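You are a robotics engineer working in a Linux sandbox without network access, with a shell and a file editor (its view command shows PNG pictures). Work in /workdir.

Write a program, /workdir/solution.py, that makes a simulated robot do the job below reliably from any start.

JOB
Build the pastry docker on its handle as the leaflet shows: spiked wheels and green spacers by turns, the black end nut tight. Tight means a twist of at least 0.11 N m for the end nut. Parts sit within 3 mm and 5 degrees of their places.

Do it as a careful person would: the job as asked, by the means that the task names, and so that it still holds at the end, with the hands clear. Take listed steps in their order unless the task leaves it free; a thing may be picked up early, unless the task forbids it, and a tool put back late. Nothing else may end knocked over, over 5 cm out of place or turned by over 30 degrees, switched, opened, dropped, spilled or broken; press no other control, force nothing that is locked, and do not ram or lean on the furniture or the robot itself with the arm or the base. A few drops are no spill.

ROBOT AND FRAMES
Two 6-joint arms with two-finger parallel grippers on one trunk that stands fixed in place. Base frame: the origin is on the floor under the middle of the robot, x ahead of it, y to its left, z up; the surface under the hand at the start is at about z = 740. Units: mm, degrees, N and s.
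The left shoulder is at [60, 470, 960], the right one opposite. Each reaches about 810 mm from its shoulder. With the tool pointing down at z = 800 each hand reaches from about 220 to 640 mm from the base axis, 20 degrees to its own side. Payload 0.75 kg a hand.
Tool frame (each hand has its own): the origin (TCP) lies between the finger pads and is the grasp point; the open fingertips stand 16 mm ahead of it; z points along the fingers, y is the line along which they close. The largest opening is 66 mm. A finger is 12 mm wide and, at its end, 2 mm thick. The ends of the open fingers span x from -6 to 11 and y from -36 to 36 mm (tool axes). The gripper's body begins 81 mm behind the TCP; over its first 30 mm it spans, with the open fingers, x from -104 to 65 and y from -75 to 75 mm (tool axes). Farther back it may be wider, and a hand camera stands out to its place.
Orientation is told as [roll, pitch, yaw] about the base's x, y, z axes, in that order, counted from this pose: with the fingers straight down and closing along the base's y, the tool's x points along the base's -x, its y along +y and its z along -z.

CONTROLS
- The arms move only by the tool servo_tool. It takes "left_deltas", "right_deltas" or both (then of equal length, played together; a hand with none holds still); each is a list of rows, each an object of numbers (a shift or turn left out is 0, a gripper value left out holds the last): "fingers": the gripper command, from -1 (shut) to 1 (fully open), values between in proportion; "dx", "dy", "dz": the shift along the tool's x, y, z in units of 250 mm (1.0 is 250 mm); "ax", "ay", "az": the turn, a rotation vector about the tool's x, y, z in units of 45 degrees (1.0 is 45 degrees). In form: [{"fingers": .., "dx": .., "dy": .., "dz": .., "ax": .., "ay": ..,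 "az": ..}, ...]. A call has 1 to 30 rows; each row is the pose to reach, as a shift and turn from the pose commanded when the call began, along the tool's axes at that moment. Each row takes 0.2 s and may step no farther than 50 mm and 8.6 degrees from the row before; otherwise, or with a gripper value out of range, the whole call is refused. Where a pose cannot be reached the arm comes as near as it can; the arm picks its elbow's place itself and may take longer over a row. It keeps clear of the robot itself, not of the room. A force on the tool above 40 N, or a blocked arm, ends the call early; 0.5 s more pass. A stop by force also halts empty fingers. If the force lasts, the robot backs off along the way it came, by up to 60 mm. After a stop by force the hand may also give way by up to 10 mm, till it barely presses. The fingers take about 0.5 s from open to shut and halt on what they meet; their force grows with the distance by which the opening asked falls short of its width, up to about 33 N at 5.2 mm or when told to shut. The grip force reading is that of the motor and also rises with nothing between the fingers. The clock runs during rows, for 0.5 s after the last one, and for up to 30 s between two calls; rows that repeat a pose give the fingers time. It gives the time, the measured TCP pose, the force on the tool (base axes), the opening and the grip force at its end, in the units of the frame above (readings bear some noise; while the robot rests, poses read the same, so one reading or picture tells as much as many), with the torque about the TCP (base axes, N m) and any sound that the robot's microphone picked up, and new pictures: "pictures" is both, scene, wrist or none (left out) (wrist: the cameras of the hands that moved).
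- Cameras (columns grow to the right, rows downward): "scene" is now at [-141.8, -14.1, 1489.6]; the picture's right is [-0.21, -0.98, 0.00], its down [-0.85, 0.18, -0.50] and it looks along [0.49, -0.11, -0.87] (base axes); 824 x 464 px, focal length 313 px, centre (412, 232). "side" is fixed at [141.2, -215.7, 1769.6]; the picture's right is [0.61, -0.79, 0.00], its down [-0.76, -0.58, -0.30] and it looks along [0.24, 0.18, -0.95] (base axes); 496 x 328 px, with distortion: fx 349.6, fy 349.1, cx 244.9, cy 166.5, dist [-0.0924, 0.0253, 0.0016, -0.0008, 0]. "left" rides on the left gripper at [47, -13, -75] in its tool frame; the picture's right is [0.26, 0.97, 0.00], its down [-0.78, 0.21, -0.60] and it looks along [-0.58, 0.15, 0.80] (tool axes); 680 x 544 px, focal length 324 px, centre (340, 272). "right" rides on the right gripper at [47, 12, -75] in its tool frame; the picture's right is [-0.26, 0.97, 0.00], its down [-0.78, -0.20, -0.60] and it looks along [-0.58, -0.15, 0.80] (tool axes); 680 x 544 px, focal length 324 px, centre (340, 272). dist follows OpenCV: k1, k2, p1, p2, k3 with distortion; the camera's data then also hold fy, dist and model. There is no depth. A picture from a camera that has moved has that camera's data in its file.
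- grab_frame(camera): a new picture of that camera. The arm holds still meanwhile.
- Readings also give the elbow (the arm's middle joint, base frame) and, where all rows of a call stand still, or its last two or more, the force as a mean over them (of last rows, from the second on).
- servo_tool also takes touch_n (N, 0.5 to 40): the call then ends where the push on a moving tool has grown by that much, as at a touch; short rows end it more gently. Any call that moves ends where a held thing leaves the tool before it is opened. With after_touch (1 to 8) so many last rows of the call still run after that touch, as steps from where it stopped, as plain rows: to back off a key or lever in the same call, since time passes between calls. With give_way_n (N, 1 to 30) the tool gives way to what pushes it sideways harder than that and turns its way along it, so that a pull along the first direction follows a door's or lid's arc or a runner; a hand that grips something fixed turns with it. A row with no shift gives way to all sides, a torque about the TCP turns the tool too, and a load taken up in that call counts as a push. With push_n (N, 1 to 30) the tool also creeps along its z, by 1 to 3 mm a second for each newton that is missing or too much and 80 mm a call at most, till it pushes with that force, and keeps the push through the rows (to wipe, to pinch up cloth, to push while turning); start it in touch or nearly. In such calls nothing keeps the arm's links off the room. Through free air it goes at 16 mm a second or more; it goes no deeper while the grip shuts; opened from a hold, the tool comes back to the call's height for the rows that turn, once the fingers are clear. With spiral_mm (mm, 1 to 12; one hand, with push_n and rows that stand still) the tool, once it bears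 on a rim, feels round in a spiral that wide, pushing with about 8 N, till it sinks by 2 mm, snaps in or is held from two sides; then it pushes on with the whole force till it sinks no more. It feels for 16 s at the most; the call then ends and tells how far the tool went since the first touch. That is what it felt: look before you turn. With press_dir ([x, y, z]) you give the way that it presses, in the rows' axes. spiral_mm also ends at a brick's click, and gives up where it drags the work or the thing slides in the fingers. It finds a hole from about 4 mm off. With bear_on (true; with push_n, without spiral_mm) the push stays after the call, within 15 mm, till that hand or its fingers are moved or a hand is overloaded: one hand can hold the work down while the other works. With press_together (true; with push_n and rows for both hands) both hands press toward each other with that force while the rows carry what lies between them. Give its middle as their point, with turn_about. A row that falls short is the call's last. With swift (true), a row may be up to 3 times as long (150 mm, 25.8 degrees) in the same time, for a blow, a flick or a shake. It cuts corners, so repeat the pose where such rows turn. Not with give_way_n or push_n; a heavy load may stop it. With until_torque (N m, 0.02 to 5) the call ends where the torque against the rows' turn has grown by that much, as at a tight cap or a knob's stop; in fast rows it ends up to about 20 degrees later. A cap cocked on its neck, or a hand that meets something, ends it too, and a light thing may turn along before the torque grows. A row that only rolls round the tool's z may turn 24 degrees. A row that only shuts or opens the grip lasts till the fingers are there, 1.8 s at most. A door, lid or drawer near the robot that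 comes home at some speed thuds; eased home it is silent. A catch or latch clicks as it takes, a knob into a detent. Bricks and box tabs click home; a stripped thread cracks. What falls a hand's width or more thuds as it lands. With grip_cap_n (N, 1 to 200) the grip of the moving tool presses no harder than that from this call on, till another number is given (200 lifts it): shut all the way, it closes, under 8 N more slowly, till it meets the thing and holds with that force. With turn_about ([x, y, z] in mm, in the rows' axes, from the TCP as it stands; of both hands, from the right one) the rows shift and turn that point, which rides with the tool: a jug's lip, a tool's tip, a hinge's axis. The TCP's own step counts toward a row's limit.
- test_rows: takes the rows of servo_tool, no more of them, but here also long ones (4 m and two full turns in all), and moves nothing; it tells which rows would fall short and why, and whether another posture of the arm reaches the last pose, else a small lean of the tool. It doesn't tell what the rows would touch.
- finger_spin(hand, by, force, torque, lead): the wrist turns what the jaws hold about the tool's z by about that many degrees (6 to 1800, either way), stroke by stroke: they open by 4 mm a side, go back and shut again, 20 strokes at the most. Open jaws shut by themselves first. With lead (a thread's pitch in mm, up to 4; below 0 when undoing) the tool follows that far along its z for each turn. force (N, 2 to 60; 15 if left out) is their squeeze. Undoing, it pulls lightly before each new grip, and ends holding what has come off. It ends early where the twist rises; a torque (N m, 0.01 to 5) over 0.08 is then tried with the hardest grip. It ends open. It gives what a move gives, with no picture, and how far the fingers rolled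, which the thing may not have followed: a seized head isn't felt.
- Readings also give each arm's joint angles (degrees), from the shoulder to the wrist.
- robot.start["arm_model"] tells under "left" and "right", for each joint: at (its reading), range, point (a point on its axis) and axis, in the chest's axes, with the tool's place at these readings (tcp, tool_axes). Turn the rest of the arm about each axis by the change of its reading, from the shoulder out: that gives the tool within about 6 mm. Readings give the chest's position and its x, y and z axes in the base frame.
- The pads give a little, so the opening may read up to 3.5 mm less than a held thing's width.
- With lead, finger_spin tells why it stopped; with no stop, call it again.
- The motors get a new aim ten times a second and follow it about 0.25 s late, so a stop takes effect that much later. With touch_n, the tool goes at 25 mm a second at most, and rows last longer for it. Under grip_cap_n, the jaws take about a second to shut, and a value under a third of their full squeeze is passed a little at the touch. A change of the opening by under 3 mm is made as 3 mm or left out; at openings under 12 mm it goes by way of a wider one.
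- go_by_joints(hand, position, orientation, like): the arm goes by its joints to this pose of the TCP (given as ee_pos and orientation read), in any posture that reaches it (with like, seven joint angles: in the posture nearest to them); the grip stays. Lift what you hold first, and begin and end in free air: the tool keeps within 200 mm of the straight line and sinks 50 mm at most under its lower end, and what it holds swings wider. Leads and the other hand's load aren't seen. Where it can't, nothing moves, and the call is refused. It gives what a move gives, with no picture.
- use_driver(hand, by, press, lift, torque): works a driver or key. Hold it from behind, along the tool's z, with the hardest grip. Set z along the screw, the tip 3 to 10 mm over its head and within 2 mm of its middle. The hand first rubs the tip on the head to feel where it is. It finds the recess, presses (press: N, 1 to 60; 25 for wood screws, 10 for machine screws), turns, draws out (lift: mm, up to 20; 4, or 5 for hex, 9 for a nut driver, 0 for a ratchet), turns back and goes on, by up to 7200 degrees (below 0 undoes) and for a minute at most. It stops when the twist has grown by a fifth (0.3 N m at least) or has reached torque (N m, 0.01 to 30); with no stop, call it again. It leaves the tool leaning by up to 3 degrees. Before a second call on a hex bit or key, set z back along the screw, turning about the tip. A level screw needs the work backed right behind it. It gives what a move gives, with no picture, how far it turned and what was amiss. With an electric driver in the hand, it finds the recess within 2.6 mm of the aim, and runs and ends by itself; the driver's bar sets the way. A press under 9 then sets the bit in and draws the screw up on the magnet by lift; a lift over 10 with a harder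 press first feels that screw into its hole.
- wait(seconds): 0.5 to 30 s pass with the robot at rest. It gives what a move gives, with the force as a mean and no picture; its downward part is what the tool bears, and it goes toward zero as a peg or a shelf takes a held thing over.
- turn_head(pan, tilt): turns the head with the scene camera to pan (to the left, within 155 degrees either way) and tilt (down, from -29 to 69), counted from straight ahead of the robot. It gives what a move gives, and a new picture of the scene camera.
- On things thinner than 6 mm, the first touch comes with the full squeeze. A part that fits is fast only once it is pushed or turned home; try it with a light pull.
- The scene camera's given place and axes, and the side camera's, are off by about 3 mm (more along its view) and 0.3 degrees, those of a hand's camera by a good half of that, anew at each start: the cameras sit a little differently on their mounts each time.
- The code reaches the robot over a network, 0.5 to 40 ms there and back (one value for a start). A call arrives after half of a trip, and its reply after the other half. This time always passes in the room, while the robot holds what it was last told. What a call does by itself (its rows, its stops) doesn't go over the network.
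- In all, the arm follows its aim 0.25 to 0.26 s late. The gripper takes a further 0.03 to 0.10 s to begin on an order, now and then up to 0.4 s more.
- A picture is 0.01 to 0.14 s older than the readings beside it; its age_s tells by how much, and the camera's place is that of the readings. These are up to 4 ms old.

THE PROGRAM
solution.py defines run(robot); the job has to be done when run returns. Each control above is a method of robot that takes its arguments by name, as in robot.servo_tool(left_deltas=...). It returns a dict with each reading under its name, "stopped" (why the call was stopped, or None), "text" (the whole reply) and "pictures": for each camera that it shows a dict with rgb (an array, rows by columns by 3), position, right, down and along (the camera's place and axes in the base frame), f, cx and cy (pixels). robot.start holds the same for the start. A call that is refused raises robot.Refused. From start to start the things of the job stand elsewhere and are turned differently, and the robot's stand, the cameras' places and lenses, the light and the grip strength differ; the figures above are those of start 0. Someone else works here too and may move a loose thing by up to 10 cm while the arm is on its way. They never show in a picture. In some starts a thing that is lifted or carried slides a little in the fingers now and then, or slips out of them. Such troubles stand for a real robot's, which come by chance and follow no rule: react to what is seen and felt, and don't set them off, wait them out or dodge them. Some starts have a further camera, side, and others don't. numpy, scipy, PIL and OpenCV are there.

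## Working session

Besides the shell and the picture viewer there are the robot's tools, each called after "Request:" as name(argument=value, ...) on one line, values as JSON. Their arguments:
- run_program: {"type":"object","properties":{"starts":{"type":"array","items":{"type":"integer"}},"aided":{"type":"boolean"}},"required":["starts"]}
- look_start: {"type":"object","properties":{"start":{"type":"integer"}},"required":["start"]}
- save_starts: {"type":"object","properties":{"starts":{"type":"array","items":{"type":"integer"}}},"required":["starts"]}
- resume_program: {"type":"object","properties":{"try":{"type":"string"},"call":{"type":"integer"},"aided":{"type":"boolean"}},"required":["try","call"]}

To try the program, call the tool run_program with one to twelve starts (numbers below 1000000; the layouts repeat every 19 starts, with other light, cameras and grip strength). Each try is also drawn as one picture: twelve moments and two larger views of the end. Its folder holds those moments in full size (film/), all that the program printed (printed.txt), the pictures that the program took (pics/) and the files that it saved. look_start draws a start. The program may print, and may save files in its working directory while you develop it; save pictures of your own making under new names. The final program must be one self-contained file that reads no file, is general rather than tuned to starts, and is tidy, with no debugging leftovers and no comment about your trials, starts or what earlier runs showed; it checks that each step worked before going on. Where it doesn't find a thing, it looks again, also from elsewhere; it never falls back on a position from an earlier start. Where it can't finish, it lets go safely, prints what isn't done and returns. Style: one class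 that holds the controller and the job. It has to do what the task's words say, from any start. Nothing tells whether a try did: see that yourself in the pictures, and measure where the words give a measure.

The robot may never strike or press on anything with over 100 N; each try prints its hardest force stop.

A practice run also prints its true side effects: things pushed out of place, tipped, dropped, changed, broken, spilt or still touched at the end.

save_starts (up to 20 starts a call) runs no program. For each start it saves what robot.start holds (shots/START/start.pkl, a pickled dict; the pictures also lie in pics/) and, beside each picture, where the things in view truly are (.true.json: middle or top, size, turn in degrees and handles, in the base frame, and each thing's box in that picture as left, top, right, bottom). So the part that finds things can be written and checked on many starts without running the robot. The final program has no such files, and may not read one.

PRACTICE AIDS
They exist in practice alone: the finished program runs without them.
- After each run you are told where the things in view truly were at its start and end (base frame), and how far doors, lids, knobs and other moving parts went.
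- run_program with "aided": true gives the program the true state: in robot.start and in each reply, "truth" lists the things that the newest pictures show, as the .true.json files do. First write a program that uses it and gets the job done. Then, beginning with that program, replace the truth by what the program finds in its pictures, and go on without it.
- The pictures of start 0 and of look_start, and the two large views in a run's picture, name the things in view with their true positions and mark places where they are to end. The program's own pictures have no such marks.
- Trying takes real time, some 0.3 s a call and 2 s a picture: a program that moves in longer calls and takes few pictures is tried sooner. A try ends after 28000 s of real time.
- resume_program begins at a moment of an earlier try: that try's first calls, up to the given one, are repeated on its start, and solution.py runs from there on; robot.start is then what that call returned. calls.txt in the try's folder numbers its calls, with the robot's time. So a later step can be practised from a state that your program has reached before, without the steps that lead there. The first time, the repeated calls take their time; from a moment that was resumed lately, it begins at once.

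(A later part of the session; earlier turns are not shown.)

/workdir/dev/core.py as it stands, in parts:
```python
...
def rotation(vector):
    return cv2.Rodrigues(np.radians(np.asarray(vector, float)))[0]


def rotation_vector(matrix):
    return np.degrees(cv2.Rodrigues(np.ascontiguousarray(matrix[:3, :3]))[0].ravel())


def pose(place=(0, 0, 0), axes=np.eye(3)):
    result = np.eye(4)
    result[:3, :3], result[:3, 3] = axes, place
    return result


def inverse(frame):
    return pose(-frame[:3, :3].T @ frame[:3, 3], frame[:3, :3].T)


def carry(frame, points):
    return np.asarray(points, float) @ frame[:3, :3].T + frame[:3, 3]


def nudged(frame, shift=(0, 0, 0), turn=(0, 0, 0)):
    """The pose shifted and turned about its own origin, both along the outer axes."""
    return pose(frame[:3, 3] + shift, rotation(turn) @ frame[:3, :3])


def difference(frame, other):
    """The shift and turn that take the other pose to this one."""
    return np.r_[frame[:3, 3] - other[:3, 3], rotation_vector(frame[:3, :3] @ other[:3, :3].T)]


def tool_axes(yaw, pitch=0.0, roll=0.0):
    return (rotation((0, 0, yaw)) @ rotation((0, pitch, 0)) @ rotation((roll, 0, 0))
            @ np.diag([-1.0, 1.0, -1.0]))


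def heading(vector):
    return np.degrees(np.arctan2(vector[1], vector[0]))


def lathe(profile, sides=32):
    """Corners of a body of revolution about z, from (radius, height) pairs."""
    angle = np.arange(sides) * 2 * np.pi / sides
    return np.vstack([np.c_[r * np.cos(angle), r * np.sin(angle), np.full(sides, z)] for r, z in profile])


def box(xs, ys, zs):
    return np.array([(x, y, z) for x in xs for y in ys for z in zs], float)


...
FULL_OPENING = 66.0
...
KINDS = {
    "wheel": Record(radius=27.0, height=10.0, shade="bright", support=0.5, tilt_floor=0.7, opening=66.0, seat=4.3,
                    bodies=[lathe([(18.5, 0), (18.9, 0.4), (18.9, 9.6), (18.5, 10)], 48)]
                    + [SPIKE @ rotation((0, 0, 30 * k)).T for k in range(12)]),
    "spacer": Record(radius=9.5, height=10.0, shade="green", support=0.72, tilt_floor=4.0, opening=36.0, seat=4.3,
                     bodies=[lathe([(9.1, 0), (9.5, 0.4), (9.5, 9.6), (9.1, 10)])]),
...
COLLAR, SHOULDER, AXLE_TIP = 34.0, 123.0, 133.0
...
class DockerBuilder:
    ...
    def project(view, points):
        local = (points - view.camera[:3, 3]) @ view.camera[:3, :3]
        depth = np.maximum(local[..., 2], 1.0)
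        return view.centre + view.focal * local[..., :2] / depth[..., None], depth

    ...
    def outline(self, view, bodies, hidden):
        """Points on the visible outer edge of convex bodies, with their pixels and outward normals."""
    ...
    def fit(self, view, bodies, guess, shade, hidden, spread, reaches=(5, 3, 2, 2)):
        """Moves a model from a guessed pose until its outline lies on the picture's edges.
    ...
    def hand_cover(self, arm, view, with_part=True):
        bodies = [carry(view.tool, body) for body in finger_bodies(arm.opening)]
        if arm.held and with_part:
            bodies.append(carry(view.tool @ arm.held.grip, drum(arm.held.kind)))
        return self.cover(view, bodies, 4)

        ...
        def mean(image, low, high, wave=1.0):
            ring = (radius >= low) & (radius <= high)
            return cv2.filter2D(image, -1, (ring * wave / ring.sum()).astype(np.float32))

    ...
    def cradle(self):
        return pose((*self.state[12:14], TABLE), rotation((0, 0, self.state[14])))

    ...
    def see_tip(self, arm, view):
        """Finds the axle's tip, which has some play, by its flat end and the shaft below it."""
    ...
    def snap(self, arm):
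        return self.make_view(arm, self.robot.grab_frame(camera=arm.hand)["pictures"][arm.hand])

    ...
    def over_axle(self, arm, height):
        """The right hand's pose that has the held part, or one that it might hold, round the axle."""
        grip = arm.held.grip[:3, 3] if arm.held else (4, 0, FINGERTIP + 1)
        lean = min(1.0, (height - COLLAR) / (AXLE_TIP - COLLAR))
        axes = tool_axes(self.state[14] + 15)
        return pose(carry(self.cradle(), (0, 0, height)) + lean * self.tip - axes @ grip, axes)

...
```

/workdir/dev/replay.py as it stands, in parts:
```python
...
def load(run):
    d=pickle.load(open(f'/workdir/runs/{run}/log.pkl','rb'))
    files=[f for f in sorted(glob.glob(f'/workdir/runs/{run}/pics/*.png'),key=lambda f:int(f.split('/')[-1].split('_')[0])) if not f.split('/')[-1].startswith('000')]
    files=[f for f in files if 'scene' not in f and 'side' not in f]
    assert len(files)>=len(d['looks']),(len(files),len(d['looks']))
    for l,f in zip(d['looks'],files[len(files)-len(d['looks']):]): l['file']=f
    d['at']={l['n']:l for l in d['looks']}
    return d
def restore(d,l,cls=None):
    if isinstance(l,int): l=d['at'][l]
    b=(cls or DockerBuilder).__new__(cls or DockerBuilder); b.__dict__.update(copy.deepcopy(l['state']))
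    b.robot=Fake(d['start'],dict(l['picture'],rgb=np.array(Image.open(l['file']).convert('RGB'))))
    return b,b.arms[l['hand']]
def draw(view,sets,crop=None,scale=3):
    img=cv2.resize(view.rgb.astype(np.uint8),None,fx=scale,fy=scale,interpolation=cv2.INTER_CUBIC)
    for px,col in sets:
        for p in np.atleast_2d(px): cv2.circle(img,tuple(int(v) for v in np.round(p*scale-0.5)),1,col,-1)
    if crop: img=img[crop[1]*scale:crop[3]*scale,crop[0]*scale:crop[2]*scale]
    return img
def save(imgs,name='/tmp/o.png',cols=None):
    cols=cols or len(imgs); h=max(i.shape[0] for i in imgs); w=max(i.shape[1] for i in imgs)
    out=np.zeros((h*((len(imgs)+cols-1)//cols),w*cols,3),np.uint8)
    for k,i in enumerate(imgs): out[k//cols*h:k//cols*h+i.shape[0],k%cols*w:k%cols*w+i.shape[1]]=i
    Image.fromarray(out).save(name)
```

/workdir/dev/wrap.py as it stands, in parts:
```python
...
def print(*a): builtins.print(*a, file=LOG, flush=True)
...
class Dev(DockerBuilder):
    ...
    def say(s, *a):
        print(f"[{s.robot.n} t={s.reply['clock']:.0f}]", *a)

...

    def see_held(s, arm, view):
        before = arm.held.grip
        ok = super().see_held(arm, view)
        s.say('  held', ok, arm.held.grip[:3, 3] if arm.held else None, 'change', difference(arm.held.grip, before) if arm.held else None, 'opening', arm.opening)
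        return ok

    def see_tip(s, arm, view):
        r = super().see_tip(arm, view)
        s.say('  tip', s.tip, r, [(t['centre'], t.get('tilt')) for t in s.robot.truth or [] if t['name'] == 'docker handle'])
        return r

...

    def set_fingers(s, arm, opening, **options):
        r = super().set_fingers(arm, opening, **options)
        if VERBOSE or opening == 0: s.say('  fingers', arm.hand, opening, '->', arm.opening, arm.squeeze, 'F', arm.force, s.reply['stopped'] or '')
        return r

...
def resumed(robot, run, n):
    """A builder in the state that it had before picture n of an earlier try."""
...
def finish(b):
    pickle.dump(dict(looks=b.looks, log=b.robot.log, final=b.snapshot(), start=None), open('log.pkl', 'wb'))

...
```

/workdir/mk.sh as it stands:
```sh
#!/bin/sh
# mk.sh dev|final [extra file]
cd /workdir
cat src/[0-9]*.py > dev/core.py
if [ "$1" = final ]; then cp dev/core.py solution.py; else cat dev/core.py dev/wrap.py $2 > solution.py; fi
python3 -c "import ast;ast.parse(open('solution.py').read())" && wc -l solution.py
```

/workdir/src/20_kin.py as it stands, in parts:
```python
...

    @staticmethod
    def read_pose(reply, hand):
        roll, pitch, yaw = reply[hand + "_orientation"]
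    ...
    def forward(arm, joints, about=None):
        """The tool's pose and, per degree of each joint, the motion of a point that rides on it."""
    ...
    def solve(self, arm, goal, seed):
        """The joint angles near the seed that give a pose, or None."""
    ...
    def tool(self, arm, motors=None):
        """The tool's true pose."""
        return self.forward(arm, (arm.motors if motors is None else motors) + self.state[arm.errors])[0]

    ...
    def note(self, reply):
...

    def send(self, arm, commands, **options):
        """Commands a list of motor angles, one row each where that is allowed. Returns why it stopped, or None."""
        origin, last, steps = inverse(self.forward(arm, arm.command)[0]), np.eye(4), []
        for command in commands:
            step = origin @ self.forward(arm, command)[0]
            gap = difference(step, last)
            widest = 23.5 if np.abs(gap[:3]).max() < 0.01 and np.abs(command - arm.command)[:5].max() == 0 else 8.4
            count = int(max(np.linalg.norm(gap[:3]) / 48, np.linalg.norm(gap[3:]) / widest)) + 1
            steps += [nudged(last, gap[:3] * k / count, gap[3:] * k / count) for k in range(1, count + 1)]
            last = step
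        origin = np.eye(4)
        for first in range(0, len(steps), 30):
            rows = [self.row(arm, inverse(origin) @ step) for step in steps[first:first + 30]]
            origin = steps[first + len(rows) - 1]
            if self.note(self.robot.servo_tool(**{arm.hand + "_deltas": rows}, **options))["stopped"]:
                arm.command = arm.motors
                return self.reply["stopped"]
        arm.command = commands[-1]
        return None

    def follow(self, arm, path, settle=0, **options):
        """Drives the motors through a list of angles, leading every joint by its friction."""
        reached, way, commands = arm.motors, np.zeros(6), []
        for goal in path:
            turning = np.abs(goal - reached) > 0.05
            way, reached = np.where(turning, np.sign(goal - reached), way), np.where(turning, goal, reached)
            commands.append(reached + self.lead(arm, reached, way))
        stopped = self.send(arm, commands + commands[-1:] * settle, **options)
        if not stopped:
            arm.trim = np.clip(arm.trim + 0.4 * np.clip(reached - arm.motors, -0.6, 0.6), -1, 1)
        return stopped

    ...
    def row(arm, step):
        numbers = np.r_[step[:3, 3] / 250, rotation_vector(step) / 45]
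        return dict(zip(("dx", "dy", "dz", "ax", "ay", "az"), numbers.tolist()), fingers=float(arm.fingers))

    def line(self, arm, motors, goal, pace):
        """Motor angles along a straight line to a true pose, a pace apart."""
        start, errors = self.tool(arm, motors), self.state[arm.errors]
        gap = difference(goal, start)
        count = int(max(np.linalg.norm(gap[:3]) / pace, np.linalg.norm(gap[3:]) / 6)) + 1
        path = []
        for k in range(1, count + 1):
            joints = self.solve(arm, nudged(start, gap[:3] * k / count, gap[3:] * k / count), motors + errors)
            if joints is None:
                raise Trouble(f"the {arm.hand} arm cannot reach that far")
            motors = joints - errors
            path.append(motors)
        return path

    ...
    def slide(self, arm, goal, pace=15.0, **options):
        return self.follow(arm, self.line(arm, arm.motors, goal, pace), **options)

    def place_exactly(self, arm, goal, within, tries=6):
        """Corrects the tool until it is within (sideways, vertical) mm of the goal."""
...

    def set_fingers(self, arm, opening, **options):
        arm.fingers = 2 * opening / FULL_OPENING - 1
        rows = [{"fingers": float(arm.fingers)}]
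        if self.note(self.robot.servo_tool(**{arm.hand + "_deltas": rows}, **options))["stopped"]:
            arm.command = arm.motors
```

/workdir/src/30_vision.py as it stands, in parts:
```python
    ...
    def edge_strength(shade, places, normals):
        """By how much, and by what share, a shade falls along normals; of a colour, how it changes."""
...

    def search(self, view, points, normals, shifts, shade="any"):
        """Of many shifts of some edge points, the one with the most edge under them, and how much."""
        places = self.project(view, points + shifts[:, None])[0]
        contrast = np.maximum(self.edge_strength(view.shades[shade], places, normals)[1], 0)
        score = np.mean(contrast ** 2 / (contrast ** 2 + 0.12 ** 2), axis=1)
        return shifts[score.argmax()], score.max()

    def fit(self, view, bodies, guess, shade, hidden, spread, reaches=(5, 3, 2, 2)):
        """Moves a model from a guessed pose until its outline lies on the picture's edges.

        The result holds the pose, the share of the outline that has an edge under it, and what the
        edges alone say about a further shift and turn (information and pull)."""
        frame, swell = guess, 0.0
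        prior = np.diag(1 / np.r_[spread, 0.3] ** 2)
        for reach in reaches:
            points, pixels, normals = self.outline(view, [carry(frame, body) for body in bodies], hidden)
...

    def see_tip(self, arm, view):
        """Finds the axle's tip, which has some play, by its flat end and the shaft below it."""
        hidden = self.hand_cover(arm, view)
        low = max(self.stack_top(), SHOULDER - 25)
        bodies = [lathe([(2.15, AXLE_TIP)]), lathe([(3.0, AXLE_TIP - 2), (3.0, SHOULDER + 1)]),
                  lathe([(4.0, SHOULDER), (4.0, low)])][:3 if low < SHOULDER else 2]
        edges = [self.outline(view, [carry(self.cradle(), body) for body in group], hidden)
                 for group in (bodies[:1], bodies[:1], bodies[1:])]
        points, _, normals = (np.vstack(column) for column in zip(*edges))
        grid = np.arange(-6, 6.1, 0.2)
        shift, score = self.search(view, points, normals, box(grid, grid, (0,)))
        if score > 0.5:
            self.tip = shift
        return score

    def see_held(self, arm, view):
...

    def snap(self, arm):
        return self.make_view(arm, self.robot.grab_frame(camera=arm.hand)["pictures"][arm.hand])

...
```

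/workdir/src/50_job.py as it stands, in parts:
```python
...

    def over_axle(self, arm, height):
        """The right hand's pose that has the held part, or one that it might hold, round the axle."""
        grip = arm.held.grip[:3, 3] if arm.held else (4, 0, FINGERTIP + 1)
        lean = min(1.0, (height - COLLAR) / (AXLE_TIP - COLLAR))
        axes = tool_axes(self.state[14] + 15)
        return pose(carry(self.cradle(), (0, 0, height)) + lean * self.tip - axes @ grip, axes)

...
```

View /tmp/o.png

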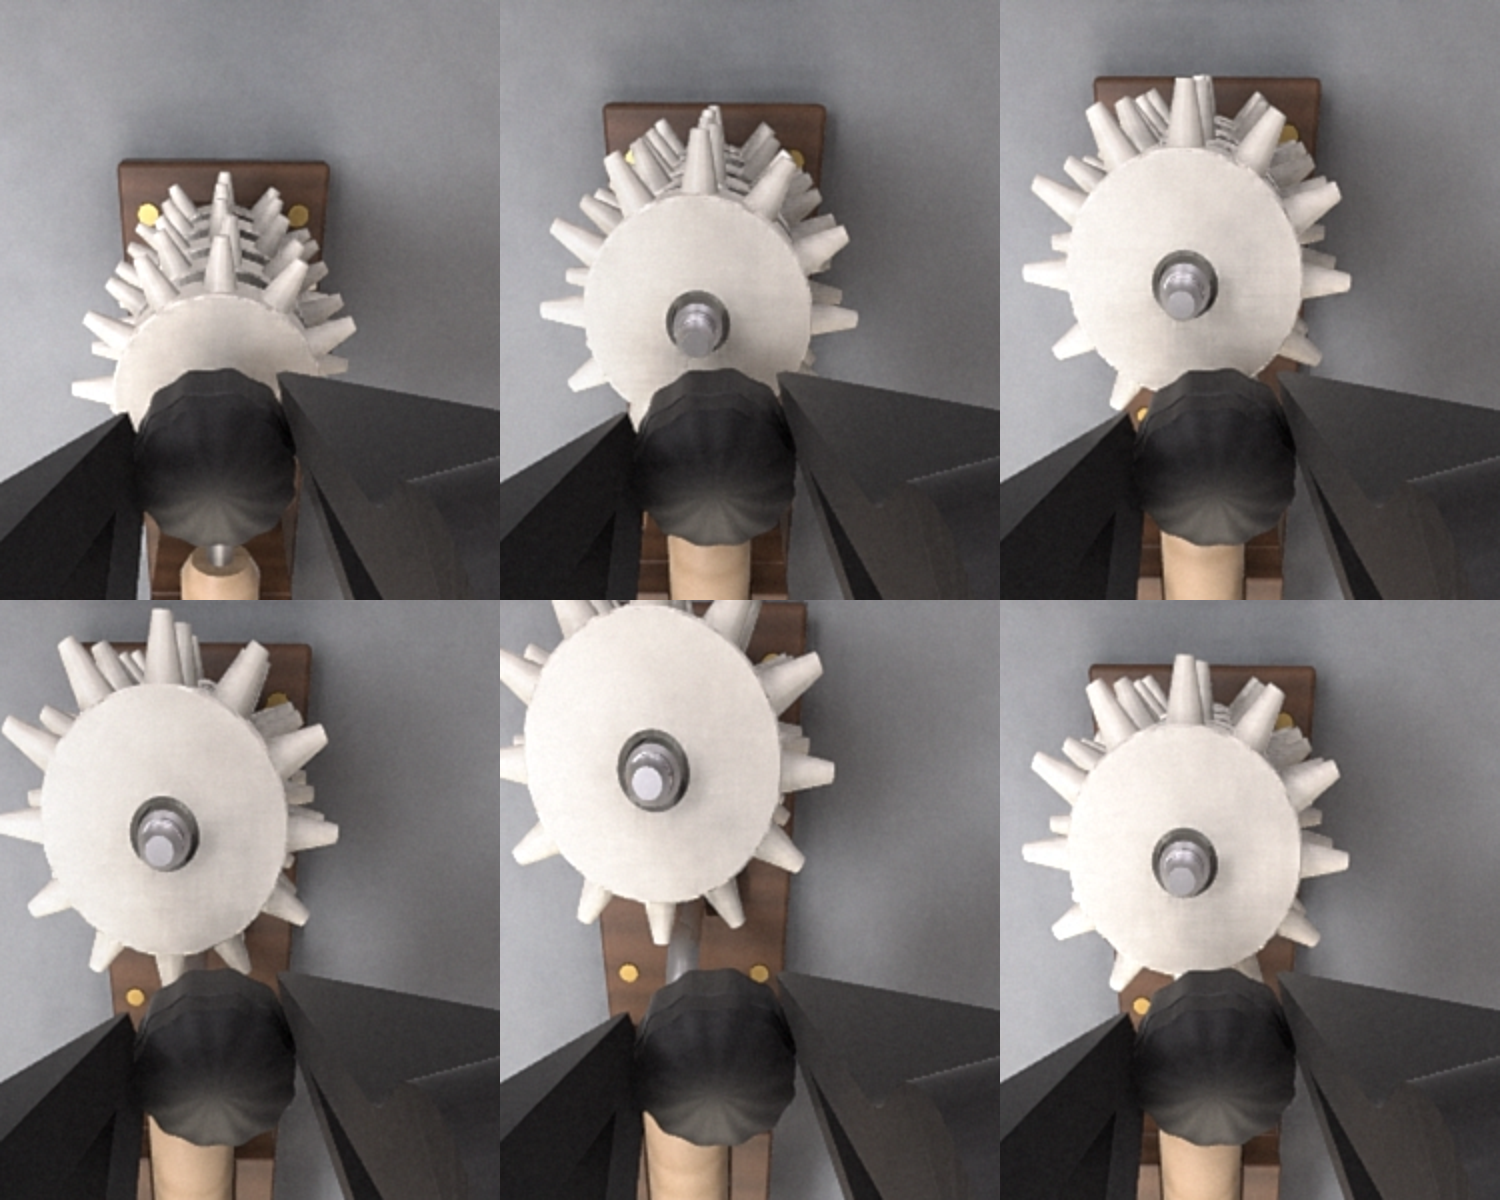

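```bash
cd /workdir && cat > dev/t26.py <<'E'
from replay import *
d=load(sys.argv[1]); imgs=[]
for l in d['looks'][2:7]:
    b,arm=restore(d,l); view=b.snap(arm); s=b.see_tip(arm,view)
    hidden=b.hand_cover(arm,view); t=f"{l['n']} search {b.tip} {s:.2f}"
    guess=nudged(b.cradle()@pose((0,0,AXLE_TIP)),b.tip)
    for shade in ('any','bright'):
        f=b.fit(view,[lathe([(2.15,0)])],guess,shade,hidden,(0.7,0.7,0.01,0.01,0.01,0.01),(3,2,2))
        t+=f" | {shade} {f.pose[:3,3]-carry(b.cradle(),(0,0,AXLE_TIP))} {f.support:.2f}"
    print(t, 'ray', (guess[:3,3]-view.camera[:3,3]))
    px=b.outline(view,[carry(f.pose,lathe([(2.15,0)]))],hidden)[1]; c=px.mean(0).astype(int)
    p2=b.project(view,carry(f.pose,lathe([(3,-1),(3,-10),(4,-10.5)],12)))[0]
    imgs.append(draw(view,[(px[::3],(255,0,0)),(p2,(0,255,0))],(c[0]-22,c[1]-30,c[0]+22,c[1]+18),7))
save(imgs)
E
python3 dev/t26.py 011_start1
```

```text
323 search [-3.8 -2.2  0. ] 0.64 | any [-3.84 -2.72  0.  ] 0.53 | bright [-3.76 -1.8   0.  ] 0.47 ray [ 31.52  -8.34 -97.34]
325 search [-5.  -1.2  0. ] 0.51 | any [-4.93 -1.44 -0.  ] 0.75 | bright [-4.63 -1.57  0.  ] 0.59 ray [ 24.15  -8.56 -97.41]
327 search [-0.6 -1.4  0. ] 0.58 | any [-0.48 -1.41  0.  ] 0.91 | bright [-0.73 -1.14 -0.  ] 1.00 ray [ 20.51 -10.7  -96.96]
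329 search [-1.  -1.4  0. ] 0.69 | any [-0.95 -1.41 -0.  ] 1.00 | bright [-0.95 -1.41 -0.  ] 1.00 ray [ 12.25 -10.73 -98.23]
331 search [-1.  -1.6  0. ] 0.51 | any [-0.87 -1.57  0.  ] 0.84 | bright [-1.15 -1.35 -0.  ] 0.65 ray [  25.67   -7.57 -100.36]
```

View /tmp/o.png

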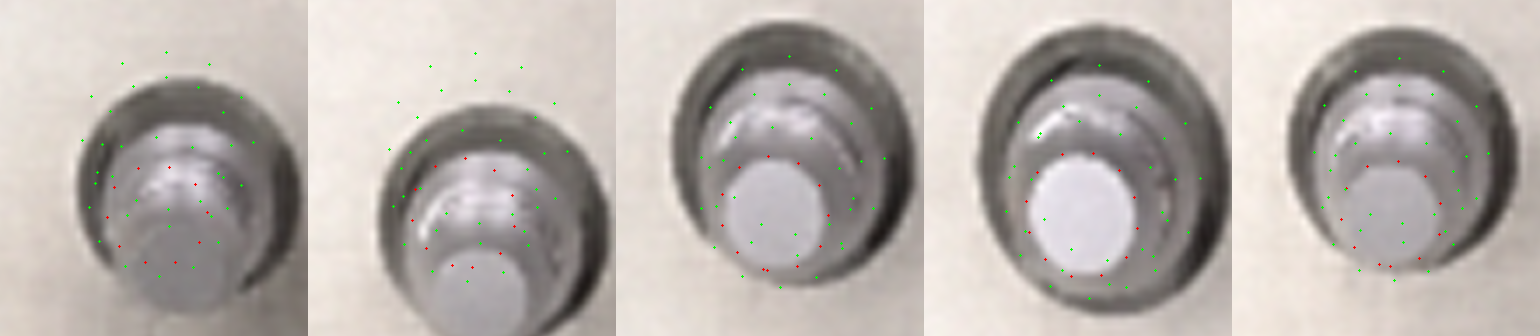

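```bash
cd /workdir && python3 - <<'E'
p='src/30_vision.py'; s=open(p).read()
a=s.index('    def see_tip('); b=s.index('    def see_held(')
s=s[:a]+'''    def see_tip(self, arm, view):
        """Finds the axle's tip, which has some play, by its flat end. From above, that shines."""
        hidden, face = self.hand_cover(arm, view), lathe([(2.05, 0)])
        guess = self.cradle() @ pose((0, 0, AXLE_TIP))
        points, _, normals = self.outline(view, [carry(guess, face)], np.zeros_like(hidden))
        grid = np.arange(-7, 7.1, 0.2)
        shift, score = self.search(view, points, normals, box(grid, grid, (0,)), "bright")
        found = self.fit(view, [face], nudged(guess, shift), "bright", hidden, (0.5, 0.5) + (0.01,) * 4, (2, 2))
        self.tip_score = score, found and found.support
        if score > 0.4 and found and found.support > 0.75:
            self.tip = found.pose[:3, 3] - guess[:3, 3]
            return True
        return False

'''+s[b:]
open(p,'w').write(s)
p='src/20_kin.py'; s=open(p).read()
s=s.replace('''    def set_fingers(''','''    def dip(self, arm, depth):
        """The motor angles that lower the tool by the shoulder alone, which keeps it truest sideways."""
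        jacobian = self.forward(arm, arm.motors + self.state[arm.errors])[1]
        return arm.motors - np.eye(6)[1] * depth / jacobian[2, 1]

    def roll(self, arm, angle, pace, **options):
        """Turns the wrist's last joint alone, to an angle."""
        turn = np.eye(6)[5] * (angle - arm.command[5])
        count = int(abs(turn[5]) / pace) + 1
        return self.send(arm, [arm.command + turn * k / count for k in range(1, count + 1)], **options)

    def set_fingers(''')
open(p,'w').write(s)
p='dev/wrap.py'; s=open(p).read()
s=s.replace("s.say('  tip', s.tip, r,","s.say('  tip', s.tip, r, np.round(np.array(s.tip_score, float) * 100),")
s=s.replace("    def set_fingers(s,","""    def nut(s):
        return [(t['centre'], t['yaw'], t.get('tilt')) for t in s.reply.get('truth') or [] if t['name'] in ('end nut', 'docker handle')]

    def roll(s, arm, angle, pace, **options):
        r = super().roll(arm, angle, pace, **options)
        s.say('  roll', round(angle, 1), pace, options or '', 'j6', round(arm.motors[5], 1), 'tool', s.tool(arm)[:3, 3], 'Fz', arm.force[2], 'Tz', s.reply['right_wrist_torque'][2], 'open', arm.opening, arm.squeeze, (r or '')[:70], s.nut())
        return r

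    def set_fingers(s,""")
open(p,'w').write(s)
E
cat > dev/x5.py <<'E'

def seat(b, arm, offset=(0, 0, 0)):
    b.slide(arm, b.over_axle(arm, AXLE_TIP + 6) @ pose((-38, -9.5, 0)), 12, settle=1)
    view = b.snap(arm); b.see_held(arm, view); b.see_tip(arm, view)
    goal = nudged(b.over_axle(arm, AXLE_TIP + 3), offset)
    drift = difference(b.tool(arm, b.dip(arm, 3)), b.tool(arm))[:3] * (1, 1, 0)
    goal = nudged(goal, -drift)
    b.slide(arm, nudged(goal, (0, 0, 1)), 12)
    b.place_exactly(arm, goal, (0.5, 1.3), 12)
    b.follow(arm, [b.dip(arm, b.tool(arm)[2, 3] - goal[2, 3] + 3 + 2.3)])
    b.say('contact: off aim', difference(b.tool(arm), b.over_axle(arm, AXLE_TIP))[:3], b.nut())


def run(robot):
    np.set_printoptions(precision=2)
    b = resumed(robot, '007_start1', 319); arm = b.arms['right']
    try:
        seat(b, arm)
        b.snap(arm)
        b.roll(arm, -168, 20)
        for a in (-84, 0, 84, 168): b.roll(arm, a, 12)
        b.snap(arm)
        b.follow(arm, [b.dip(arm, -4)]); b.say(b.nut())
        b.snap(arm)
        b.follow(arm, [b.dip(arm, 4)]); b.say(b.nut())
        b.snap(arm)
    except Exception:
        print(traceback.format_exc())
    finish(b)
E
./mk.sh dev dev/x5.py
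cat > dev/last.sh <<'E'
#!/bin/sh
cat $(ls -d /workdir/runs/* | tail -1)/log.txt | sed 's/  */ /g; s/\.0,/,/g; s/\.0\]/]/g' | cut -c1-${1:-300}
E
chmod +x dev/last.sh
```

```text
1180 solution.py
```

Request:
resume_program(try="007_start1", call=318, aided=true)

```text
start 1: the program ran to its end; ended at 410 s after 19 calls; force stops 0; side effects: none; picture: runs/012_start1/film.png
truly, at the start (base frame, mm): spiked wheel middle [250.0, -32.0, 745.0], turned -128.0 degrees; green spacer middle [291.0, -214.0, 745.0], turned 69.0 degrees; spiked wheel middle [336.0, 144.0, 745.0], turned -43.0 degrees; green spacer middle [339.0, -227.0, 745.0], turned -13.0 degrees; spiked wheel middle [428.0, 5.0, 745.0], turned -111.0 degrees; green spacer middle [510.0, -212.0, 745.0], turned 87.0 degrees; spiked wheel middle [451.0, 119.0, 745.0], turned -16.0 degrees; green spacer middle [238.0, -252.0, 745.0], turned 126.0 degrees; spiked wheel middle [531.0, 45.0, 745.0], turned -87.0 degrees; end nut middle [433.0, -223.0, 748.0], turned -71.0 degrees; docker handle middle [444.0, -118.0, 812.0], turned -95.0 degrees; large thumb nut middle [358.0, 331.0, 748.0], turned -95.0 degrees; docker leaflet middle [715.0, -142.0, 873.0], turned -98.0 degrees; screw spindle middle [480.0, 351.0, 774.0], turned -95.0 degrees; large thumb nut middle [363.0, 391.0, 748.0], turned -95.0 degrees
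truly, at the end (base frame, mm): spiked wheel middle [361.0, -111.0, 779.0], turned -126.0 degrees; spiked wheel middle [361.0, -111.0, 838.0], turned -39.0 degrees; spiked wheel middle [361.0, -111.0, 799.0], turned -94.0 degrees; spiked wheel middle [361.0, -111.0, 819.0], turned -5.0 degrees; spiked wheel middle [361.0, -112.0, 858.0], turned -63.0 degrees; end nut middle [361.0, -112.0, 880.0], turned -117.0 degrees; docker handle middle [445.0, -118.0, 812.0], turned -95.0 degrees; large thumb nut middle [358.0, 331.0, 748.0], turned -95.0 degrees; large thumb nut middle [363.0, 391.0, 748.0], turned -95.0 degrees; screw spindle middle [480.0, 351.0, 774.0], turned -95.0 degrees; press bridge middle [319.0, 525.0, 749.0], turned -95.0 degrees; spindle block middle [480.0, 351.0, 757.0], turned -95.0 degrees; press stand middle [455.0, 533.0, 820.0], turned -95.0 degrees; docker leaflet middle [715.0, -142.0, 873.0], turned -98.0 degrees; brass sieve cup middle [368.0, 691.0, 751.0], turned -95.0 degrees; wooden tin lid middle [344.0, -532.0, 760.0], turned -95.0 degrees
```

```bash
cd /workdir && dev/last.sh
```

```text
[319 t=392] move right 4 to [ 400.87 -118.15 894.78] miss [-0.79 -0.09 -0.36 -0.12 0.26 0.13] F [-7.3 -7.8 -1.6] [399, -115, 885]
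[320 t=392] held True [ 0.25 0.04 17.28] change [-0.79 -0.24 1.5 0.39 1.4 -0.54] opening 23.4
[320 t=392] tip [-0.96 -1.66 -0. ] True [ 80. 100.] [([445, -118, 812], 1)]
[321 t=393] move right 4 to [ 361.9 -115.67 894.28] miss [ 1.59 0.08 0.79 0.17 -0.14 0.1 ] F [ 8.2 8.9 -0.3] [363, -112, 886]
[322 t=394] move right 1 to [ 361.9 -115.68 893.28] miss [-0.71 0.35 -1.67 0.13 -0.37 -0.36] F [2.5 2.9 3.4] [360, -112, 883]
[323 t=394] move right 1 to [ 361.9 -115.68 893.29] miss [-1.87 -0.39 -1.68 -0.14 0.01 0.02] F [-6.7 -7.6 -0.7] [359, -113, 883]
[324 t=395] move right 1 to [ 361.9 -115.68 893.28] miss [-0.68 -0.01 -0.49 -0.16 0.11 0.1 ] F [-6.9 -7.6 -0.8] [360, -113, 884]
[325 t=396] move right 1 to [ 361.9 -115.67 893.28] miss [-0.19 -0.12 0. -0.05 0.03 0.1 ] F [ 2.5 3.2 -3.6] [361, -113, 884]
[326 t=397] move right 1 to [ 361.2 -116.39 887.98] miss [-0.2 0.09 0.7 0.15 -0.06 0.01] F [-5.1 -5.3 0.1] [360, -113, 880]
[326 t=397] contact: off aim [-0.62 -0.34 -1.6 ] [([360, -113, 880], -61, 1), ([444, -119, 812], -94, 1)]
 [328] servo_tool {} stopped: stopped in row 15 (right hand): the held thing left the tool; the commanded pose is now the measured one | right joints allow a turn about the tool's z of: [220, -120] / stopped in row 15 (right hand): the held thing left the tool; the commanded pose is now the measured
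[328 t=401] roll -168 20 j6 -49.7 tool [ 363.77 -128.74 888.12] Fz -1.1 Tz -0.02 open 0.0 22.4 stopped in row 15 (right hand): the held thing left the tool; the comm [([361, -107, 880], -60, 2), ([445, -118, 812], -96, 2)]
[329 t=402] roll -84 12 j6 -83.3 tool [ 367.23 -130.33 887.94] Fz -0.1 Tz -0.06 open 0.0 21.8 [([361, -108, 880], -60, 1), ([445, -118, 812], -96, 1)]
[330 t=404] roll 0 12 j6 -1.1 tool [ 361.01 -129.07 888.12] Fz 7.8 Tz 0.15 open 0.0 22.2 [([362, -107, 880], -60, 2), ([445, -118, 812], -96, 2)]
[331 t=406] roll 84 12 j6 83.2 tool [ 355.62 -125.9 888.83] Fz 6.7 Tz 0.11 open 0.0 22.5 [([362, -107, 880], -60, 2), ([445, -118, 812], -96, 2)]
[332 t=408] roll 168 12 j6 166.9 tool [ 343.98 -114.78 888.78] Fz 6.6 Tz 0.18 open 0.0 22.5 [([361, -112, 880], -116, 0), ([445, -119, 812], -95, 0)]
[334 t=409] move right 1 to [ 344.36 -114.31 892.78] miss [ 0.61 1.49 3.28 0.55 -0.51 -0.18] F [ 4.2 5.5 -1.9] [361, -112, 880]
[334 t=409] [([361, -112, 880], -117, 0), ([445, -118, 812], -95, 0)]
[336 t=410] move right 1 to [ 344.61 -113.27 892.06] miss [ 0.36 0.87 1.51 0.26 -0.36 0.01] F [-2.6 -4.7 0.6] [361, -112, 880]
[336 t=410] [([361, -112, 880], -117, 0), ([445, -118, 812], -95, 0)]
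```

```bash
cd /workdir && python3 - <<'E'
p='src/20_kin.py'; s=open(p).read()
a=s.index('    def send('); b=s.index('    def follow(')
s=s[:a]+'''    def play(self, arm, rows, command, **options):
        """Plays rows that end at a command. Returns why they were stopped, or None."""
        rows = [dict(row, fingers=float(arm.fingers)) for row in rows]
        stopped = self.note(self.robot.servo_tool(**{arm.hand + "_deltas": rows}, **options))["stopped"]
        arm.command = arm.motors if stopped else command
        return stopped

    def send(self, arm, commands, **options):
        """Commands a list of motor angles, one row each where a row may be that long."""
        steps, last = [], arm.command
        for command in commands:
            gap = difference(self.forward(arm, command)[0], self.forward(arm, last)[0])
            count = int(max(np.linalg.norm(gap[:3]) / 46, np.linalg.norm(gap[3:]) / 8.1)) + 1
            steps += list(np.linspace(last, command, count + 1)[1:])
            last = command
        for first in range(0, len(steps), 30):
            origin, rows = inverse(self.forward(arm, arm.command)[0]), []
            for command in steps[first:first + 30]:
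                step = origin @ self.forward(arm, command)[0]
                numbers = np.r_[step[:3, 3] / 250, rotation_vector(step) / 45]
                rows.append(dict(zip(("dx", "dy", "dz", "ax", "ay", "az"), numbers.tolist())))
            if self.play(arm, rows, command, **options):
                return self.reply["stopped"]
        return None

'''+s[b:]
a=s.index('    @staticmethod\n    def row('); b=s.index('    def line(')
s=s[:a]+s[b:]
a=s.index('    def roll(')
s=s[:a]+'''    def roll(self, arm, angle, pace, **options):
        """Turns the tool about its own z until the last joint is at an angle."""
        turn = angle - arm.command[5]
        count = min(int(abs(turn) / pace) + 1, 30)
        goal = self.forward(arm, arm.command)[0] @ pose(axes=rotation((0, 0, turn)))
        command = self.solve(arm, goal, np.r_[arm.command[:5], angle])
        return self.play(arm, [{"az": turn * k / count / 45} for k in range(1, count + 1)], command, **options)

    def set_fingers(self, arm, opening, **options):
        arm.fingers = 2 * opening / FULL_OPENING - 1
        self.play(arm, [{}], arm.command, **options)
'''
open(p,'w').write(s)
p='src/50_job.py'; s=open(p).read()
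s=s.replace("    def over_axle(self, arm, height):","    def over_axle(self, arm, height, yaw=None):").replace("axes = tool_axes(self.state[14] + 15)","axes = tool_axes(self.state[14] + 15 if yaw is None else yaw)")
open(p,'w').write(s)
E
cat > dev/x5.py <<'E'

def seat(b, arm, offset=(0, 0, 0)):
    b.roll(arm, -162, 23)
    yaw = heading(-b.tool(arm)[:3, 0])
    b.slide(arm, b.over_axle(arm, AXLE_TIP + 6, yaw) @ pose((-38, -9.5, 0)), 12, settle=1)
    view = b.snap(arm); b.see_held(arm, view); b.see_tip(arm, view)
    goal = nudged(b.over_axle(arm, AXLE_TIP + 3, yaw), offset)
    drift = difference(b.tool(arm, b.dip(arm, 3)), b.tool(arm))[:3] * (1, 1, 0)
    goal = nudged(goal, -drift)
    b.slide(arm, nudged(goal, (0, 0, 1)), 12)
    b.place_exactly(arm, goal, (0.5, 1.3), 12)
    b.follow(arm, [b.dip(arm, b.tool(arm)[2, 3] - goal[2, 3] + 3 + 2.3)])
    b.say('contact: off aim', difference(b.tool(arm), b.over_axle(arm, AXLE_TIP, yaw))[:3], b.nut())


def run(robot):
    np.set_printoptions(precision=2)
    b = resumed(robot, '007_start1', 319); arm = b.arms['right']
    print(arm.limits)
    try:
        seat(b, arm)
        b.snap(arm)
        for a in (-84, 0, 84, 164): b.roll(arm, a, 12)
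        b.snap(arm)
        b.follow(arm, [b.dip(arm, -4)]); b.say(b.nut())
        b.snap(arm)
        b.follow(arm, [b.dip(arm, 4)]); b.say(b.nut())
        b.snap(arm)
    except Exception:
        print(traceback.format_exc())
    finish(b)
E
./mk.sh dev dev/x5.py
```

```text
1182 solution.py
```

Request:
resume_program(try="007_start1", call=318, aided=true)

```text
start 1: the program ran to its end; ended at 410 s after 21 calls; force stops 0; side effects: docker nut is still touched; picture: runs/013_start1/film.png
truly, at the start (base frame, mm): spiked wheel middle [250.0, -32.0, 745.0], turned -128.0 degrees; green spacer middle [291.0, -214.0, 745.0], turned 69.0 degrees; spiked wheel middle [336.0, 144.0, 745.0], turned -43.0 degrees; green spacer middle [339.0, -227.0, 745.0], turned -13.0 degrees; spiked wheel middle [428.0, 5.0, 745.0], turned -111.0 degrees; green spacer middle [510.0, -212.0, 745.0], turned 87.0 degrees; spiked wheel middle [451.0, 119.0, 745.0], turned -16.0 degrees; green spacer middle [238.0, -252.0, 745.0], turned 126.0 degrees; spiked wheel middle [531.0, 45.0, 745.0], turned -87.0 degrees; end nut middle [433.0, -223.0, 748.0], turned -71.0 degrees; docker handle middle [444.0, -118.0, 812.0], turned -95.0 degrees; large thumb nut middle [358.0, 331.0, 748.0], turned -95.0 degrees; docker leaflet middle [715.0, -142.0, 873.0], turned -98.0 degrees; screw spindle middle [480.0, 351.0, 774.0], turned -95.0 degrees; large thumb nut middle [363.0, 391.0, 748.0], turned -95.0 degrees
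truly, at the end (base frame, mm): spiked wheel middle [359.0, -111.0, 779.0], turned -121.0 degrees; spiked wheel middle [358.0, -112.0, 838.0], turned -31.0 degrees; spiked wheel middle [358.0, -112.0, 799.0], turned -88.0 degrees; spiked wheel middle [358.0, -112.0, 818.0], turned 11.0 degrees; spiked wheel middle [358.0, -112.0, 858.0], turned -62.0 degrees; end nut middle [358.0, -112.0, 879.0], turned 172.0 degrees; docker handle middle [442.0, -118.0, 812.0], turned -95.0 degrees; large thumb nut middle [358.0, 331.0, 748.0], turned -95.0 degrees; large thumb nut middle [363.0, 391.0, 748.0], turned -95.0 degrees; screw spindle middle [480.0, 351.0, 774.0], turned -95.0 degrees; press bridge middle [319.0, 525.0, 749.0], turned -95.0 degrees; spindle block middle [480.0, 351.0, 757.0], turned -95.0 degrees; press stand middle [455.0, 533.0, 820.0], turned -95.0 degrees; docker leaflet middle [715.0, -142.0, 873.0], turned -98.0 degrees; brass sieve cup middle [368.0, 691.0, 751.0], turned -95.0 degrees; wooden tin lid middle [344.0, -532.0, 760.0], turned -95.0 degrees
```

```bash
cd /workdir && dev/last.sh
```

```text
[[-175. 175.]
 [-104. 70.]
 [ 2. 178.]
 [-175. 175.]
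 [-105. 126.]
 [-175. 175.]]
[319 t=392] roll -162 23 j6 -161.2 tool [ 365.45 -115.5 898.62] Fz 0.5 Tz 0.01 open 23.4 29.8 [([364, -113, 890], 141, 1), ([445, -118, 812], -95, 1)]
[320 t=394] move right 4 to [ 322.51 -127.97 894.78] miss [ 1.29 1.03 1.6 0.5 -0.43 -0.16] F [ 6.2 6.5 -1.8] [322, -125, 887]
[321 t=394] held True [ 0.01 -0.07 17.66] change [-1.04 -0.35 1.87 1.26 0.43 0.32] opening 23.4
[321 t=394] tip [-1.6 -1. 0. ] False [45. 42.] [([445, -118, 812], 1)]
[322 t=395] move right 4 to [ 361.03 -115.01 894.66] miss [-2.24 -2.76 -0.9 -0.47 0.07 0.14] F [-7.1 -7.3 -1.1] [357, -115, 885]
[323 t=396] move right 1 to [ 361.03 -115.02 893.66] miss [-0.89 -0.83 -0.94 -0.15 -0.08 0.16] F [-4.8 -5.7 0.9] [359, -113, 884]
[324 t=397] move right 1 to [ 361.03 -115.02 893.66] miss [-1.02 -0.47 -0.6 0.06 0.15 -0.05] F [-7.1 -8.1 -2.5] [358, -113, 884]
[325 t=398] move right 1 to [ 361.03 -115.02 893.66] miss [-0.5 -0.48 -1.07 -0.21 0.22 -0.06] F [-7.2 -7.9 -1.8] [359, -113, 884]
[326 t=398] move right 1 to [ 361.03 -115.02 893.66] miss [ 0.58 0.75 0.02 0.08 -0.08 -0.05] F [ 0.5 1. -4. ] [360, -112, 885]
[327 t=399] move right 1 to [ 361.03 -115.01 893.66] miss [ 0.89 0.85 2.41 0.26 -0.2 -0.06] F [ 5.1 5.1 -1.7] [360, -112, 887]
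[328 t=400] move right 1 to [ 361.02 -115.02 893.66] miss [-0.01 0.24 -0.69 -0.02 0.1 -0.06] F [ 0.1 -0.4 1.8] [359, -112, 884]
[329 t=400] move right 1 to [ 360.56 -115.31 888.36] miss [0.03 0.1 0.11 0.1 0.02 0. ] F [-3.2 -2.5 3.1] [359, -113, 880]
[329 t=400] contact: off aim [-0.16 0.17 -2.19] [([359, -113, 880], 136, 1), ([443, -118, 812], -94, 1)]
[331 t=402] roll -84 12 j6 -84.2 tool [ 360.61 -114.28 888.49] Fz 1.2 Tz 0.04 open 23.4 30.5 [([359, -111, 879], 60, 0), ([443, -118, 812], -95, 0)]
[332 t=404] roll 0 12 j6 -0.5 tool [ 360.3 -114.5 888.27] Fz 0.2 Tz 0.08 open 23.4 30.3 [([359, -111, 879], -24, 0), ([443, -118, 812], -95, 0)]
[333 t=407] roll 84 12 j6 83.6 tool [ 360. -114. 888.06] Fz 0.5 Tz 0.06 open 23.4 29.6 [([359, -111, 879], -108, 0), ([443, -118, 812], -95, 0)]
[334 t=409] roll 164 12 j6 163.3 tool [ 360.31 -114.29 887.88] Fz 2.8 Tz 0.05 open 23.4 29.9 [([359, -112, 879], 173, 0), ([443, -118, 812], -95, 0)]
[336 t=409] move right 1 to [ 360.7 -113.83 891.88] miss [-0.3 -0.46 -2.71 -0.19 0.23 -0.2 ] F [ 7.6 9.3 -3.5] [359, -112, 880]
[336 t=409] [([359, -112, 880], 172, 0), ([443, -118, 813], -95, 0)]
[338 t=410] move right 1 to [ 360. -114.77 885.17] miss [-0.09 0.26 2.6 0.14 -0.1 -0.01] F [-4.6 -5.3 1.7] [358, -112, 879]
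[338 t=410] [([358, -112, 879], 172, 0), ([442, -118, 812], -95, 0)]
```

```bash
cd /workdir && cat > dev/t26.py <<'E'
from replay import *
imgs=[]
for arg in sys.argv[1:]:
  run,ns=arg.split(':'); d=load(run)
  for n in ns.split(','):
    b,arm=restore(d,int(n)); view=b.snap(arm); s=b.see_tip(arm,view)
    print(run,n,b.tip,s,b.tip_score)
    f=nudged(b.cradle()@pose((0,0,AXLE_TIP)),b.tip)
    px=b.project(view,carry(f,lathe([(2.05,0)],8)))[0]; c=px.mean(0).astype(int)
    imgs.append(draw(view,[(px,(255,0,0))],(c[0]-30,c[1]-30,c[0]+30,c[1]+30),5))
save(imgs,cols=5)
E
python3 dev/t26.py 012_start1:320 013_start1:321 011_start1:327,329 007_start1:304
```

```text
012_start1 320 [-0.96 -1.66 -0.  ] True (np.float32(0.7974197), np.float64(1.0))
013_start1 321 [-1.6 -1.   0. ] False (np.float32(0.4468755), np.float64(0.4166666666666667))
011_start1 327 [-0.73 -1.14 -0.  ] True (np.float32(0.7600313), np.float64(1.0))
011_start1 329 [-0.95 -1.41 -0.  ] True (np.float32(0.88502145), np.float64(1.0))
007_start1 304 [-1.18 -1.1  -0.  ] True (np.float32(0.7970583), np.float64(1.0))
```

View /tmp/o.png

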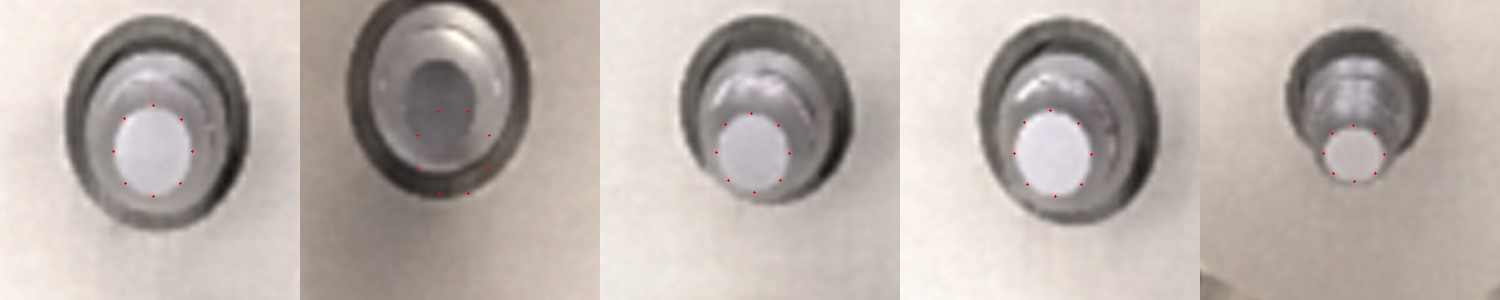

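```bash
cd /workdir && python3 - <<'E'
p='src/30_vision.py'; s=open(p).read()
a=s.index('    def search('); b=s.index('    def fit(')
s=s[:a]+'''    def edge_score(self, view, bodies, shifts, shade, hidden):
        """For each of many shifts of some bodies, the share of their outline that has an edge under it."""
        points, _, normals = self.outline(view, bodies, hidden)
        if not len(points):
            return np.zeros(len(shifts))
        places = self.project(view, points + shifts[:, None])[0]
        contrast = np.maximum(self.edge_strength(view.shades[shade], places, normals)[1], 0)
        return np.mean(contrast ** 2 / (contrast ** 2 + 0.1 ** 2), axis=1)

'''+s[b:]
a=s.index('    def see_tip('); b=s.index('    def snap(')
s=s[:a]+'''    def see_tip(self, arm, view):
        """Finds the axle's tip, which has some play, from above: an even disc inside the shaft's shoulder."""
        face, shoulder, inside = (carry(self.cradle(), lathe(profile)) for profile in (
            [(2.0, AXLE_TIP)], [(3.95, SHOULDER)], [(0.7, AXLE_TIP), (1.4, AXLE_TIP)]))
        shifts = box(np.arange(-9, 9.1, 0.2), np.arange(-9, 9.1, 0.2), (0,))
        nothing = np.zeros(view.rgb.shape[:2], bool)
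        pixels = self.project(view, inside[::4] + shifts[:, None])[0] - 0.5
        grey = cv2.remap(view.shades["bright"], pixels.astype(np.float32), None, cv2.INTER_LINEAR)
        even = 1 / (1 + (grey.std(axis=1) / (grey.mean(axis=1) + 10) / 0.08) ** 2)
        disc = np.maximum(*(self.edge_score(view, [face], shifts, shade, nothing) for shade in ("bright", "dark")))
        score = even * (disc + self.edge_score(view, [shoulder], shifts, "any", nothing)) / 2
        self.tip_score = score.max(), score[np.linalg.norm(shifts - shifts[score.argmax()], axis=1) > 1.2].max()
        if score.max() > 0.35:
            self.tip = shifts[score.argmax()]
        return score.max() > 0.35

    def see_held(self, arm, view):
        """Measures how the held part sits in the fingers. Tells whether that worked."""
        kind, hidden = KINDS[arm.held.kind], self.hand_cover(arm, view, with_part=False)
        guess = view.tool @ arm.held.grip
        shifts = box(np.arange(-6, 6.1, 0.3), (-0.6, -0.3, 0, 0.3, 0.6), (-2, 0, 2, 4)) @ view.tool[:3, :3].T
        score = self.edge_score(view, [carry(guess, body) for body in kind.bodies], shifts, "any", hidden)
        guess = nudged(guess, shifts[score.argmax()])
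        found = self.fit(view, kind.bodies, guess, "any", hidden, (1.5, 1.5, 1.5, 2, 2, 3), (4, 3, 2, 2))
        if found and found.support > 0.6:
            arm.held.grip = inverse(view.tool) @ found.pose
            return True
        return False

'''+s[b:]
open(p,'w').write(s)
E
./mk.sh dev; python3 dev/t26.py 012_start1:320 013_start1:321 011_start1:323,325,327,329,331 007_start1:304 007_start0:$(grep ' tip ' runs/007_start0/log.txt | sed 's/^\[\([0-9]*\) .*/\1/' | tr '\n' ',' | sed 's/,$//')
```

```text
1155 solution.py
012_start1 320 [-0.8 -1.6  0. ] True (np.float32(0.7871413), np.float32(0.20126061))
013_start1 321 [0.2 0.4 0. ] True (np.float32(0.54568815), np.float32(0.27797997))
011_start1 323 [-1.  -1.2  0. ] True (np.float32(0.42236635), np.float32(0.37457234))
011_start1 325 [-1.  -1.4  0. ] True (np.float32(0.45601994), np.float32(0.30894428))
011_start1 327 [-0.6 -1.2  0. ] True (np.float32(0.7206541), np.float32(0.25449648))
011_start1 329 [-0.8 -1.4  0. ] True (np.float32(0.82610655), np.float32(0.20166849))
011_start1 331 [-1.  -1.4  0. ] True (np.float32(0.53582865), np.float32(0.37634256))
007_start1 304 [-1.2 -1.   0. ] True (np.float32(0.6294628), np.float32(0.27886024))
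007_start0 22 [-0.  -0.4  0. ] True (np.float32(0.64742625), np.float32(0.31511512))
007_start0 48 [0.6 2.4 0. ] True (np.float32(0.656383), np.float32(0.33851337))
007_start0 73 [ 0.6 -1.8  0. ] True (np.float32(0.6423726), np.float32(0.44122985))
007_start0 144 [0.4 2.  0. ] True (np.float32(0.68736255), np.float32(0.431694))
007_start0 180 [-1.  -2.6  0. ] True (np.float32(0.76332486), np.float32(0.40696952))
007_start0 198 [ 1.  -2.4  0. ] True (np.float32(0.70862186), np.float32(0.40583995))
007_start0 241 [ 0.4 -0.6  0. ] True (np.float32(0.72250545), np.float32(0.35443667))
007_start0 262 [-0.  -0.8  0. ] True (np.float32(0.6545909), np.float32(0.36478204))
007_start0 280 [ 0.6 -0.6  0. ] True (np.float32(0.6570308), np.float32(0.32418397))
```

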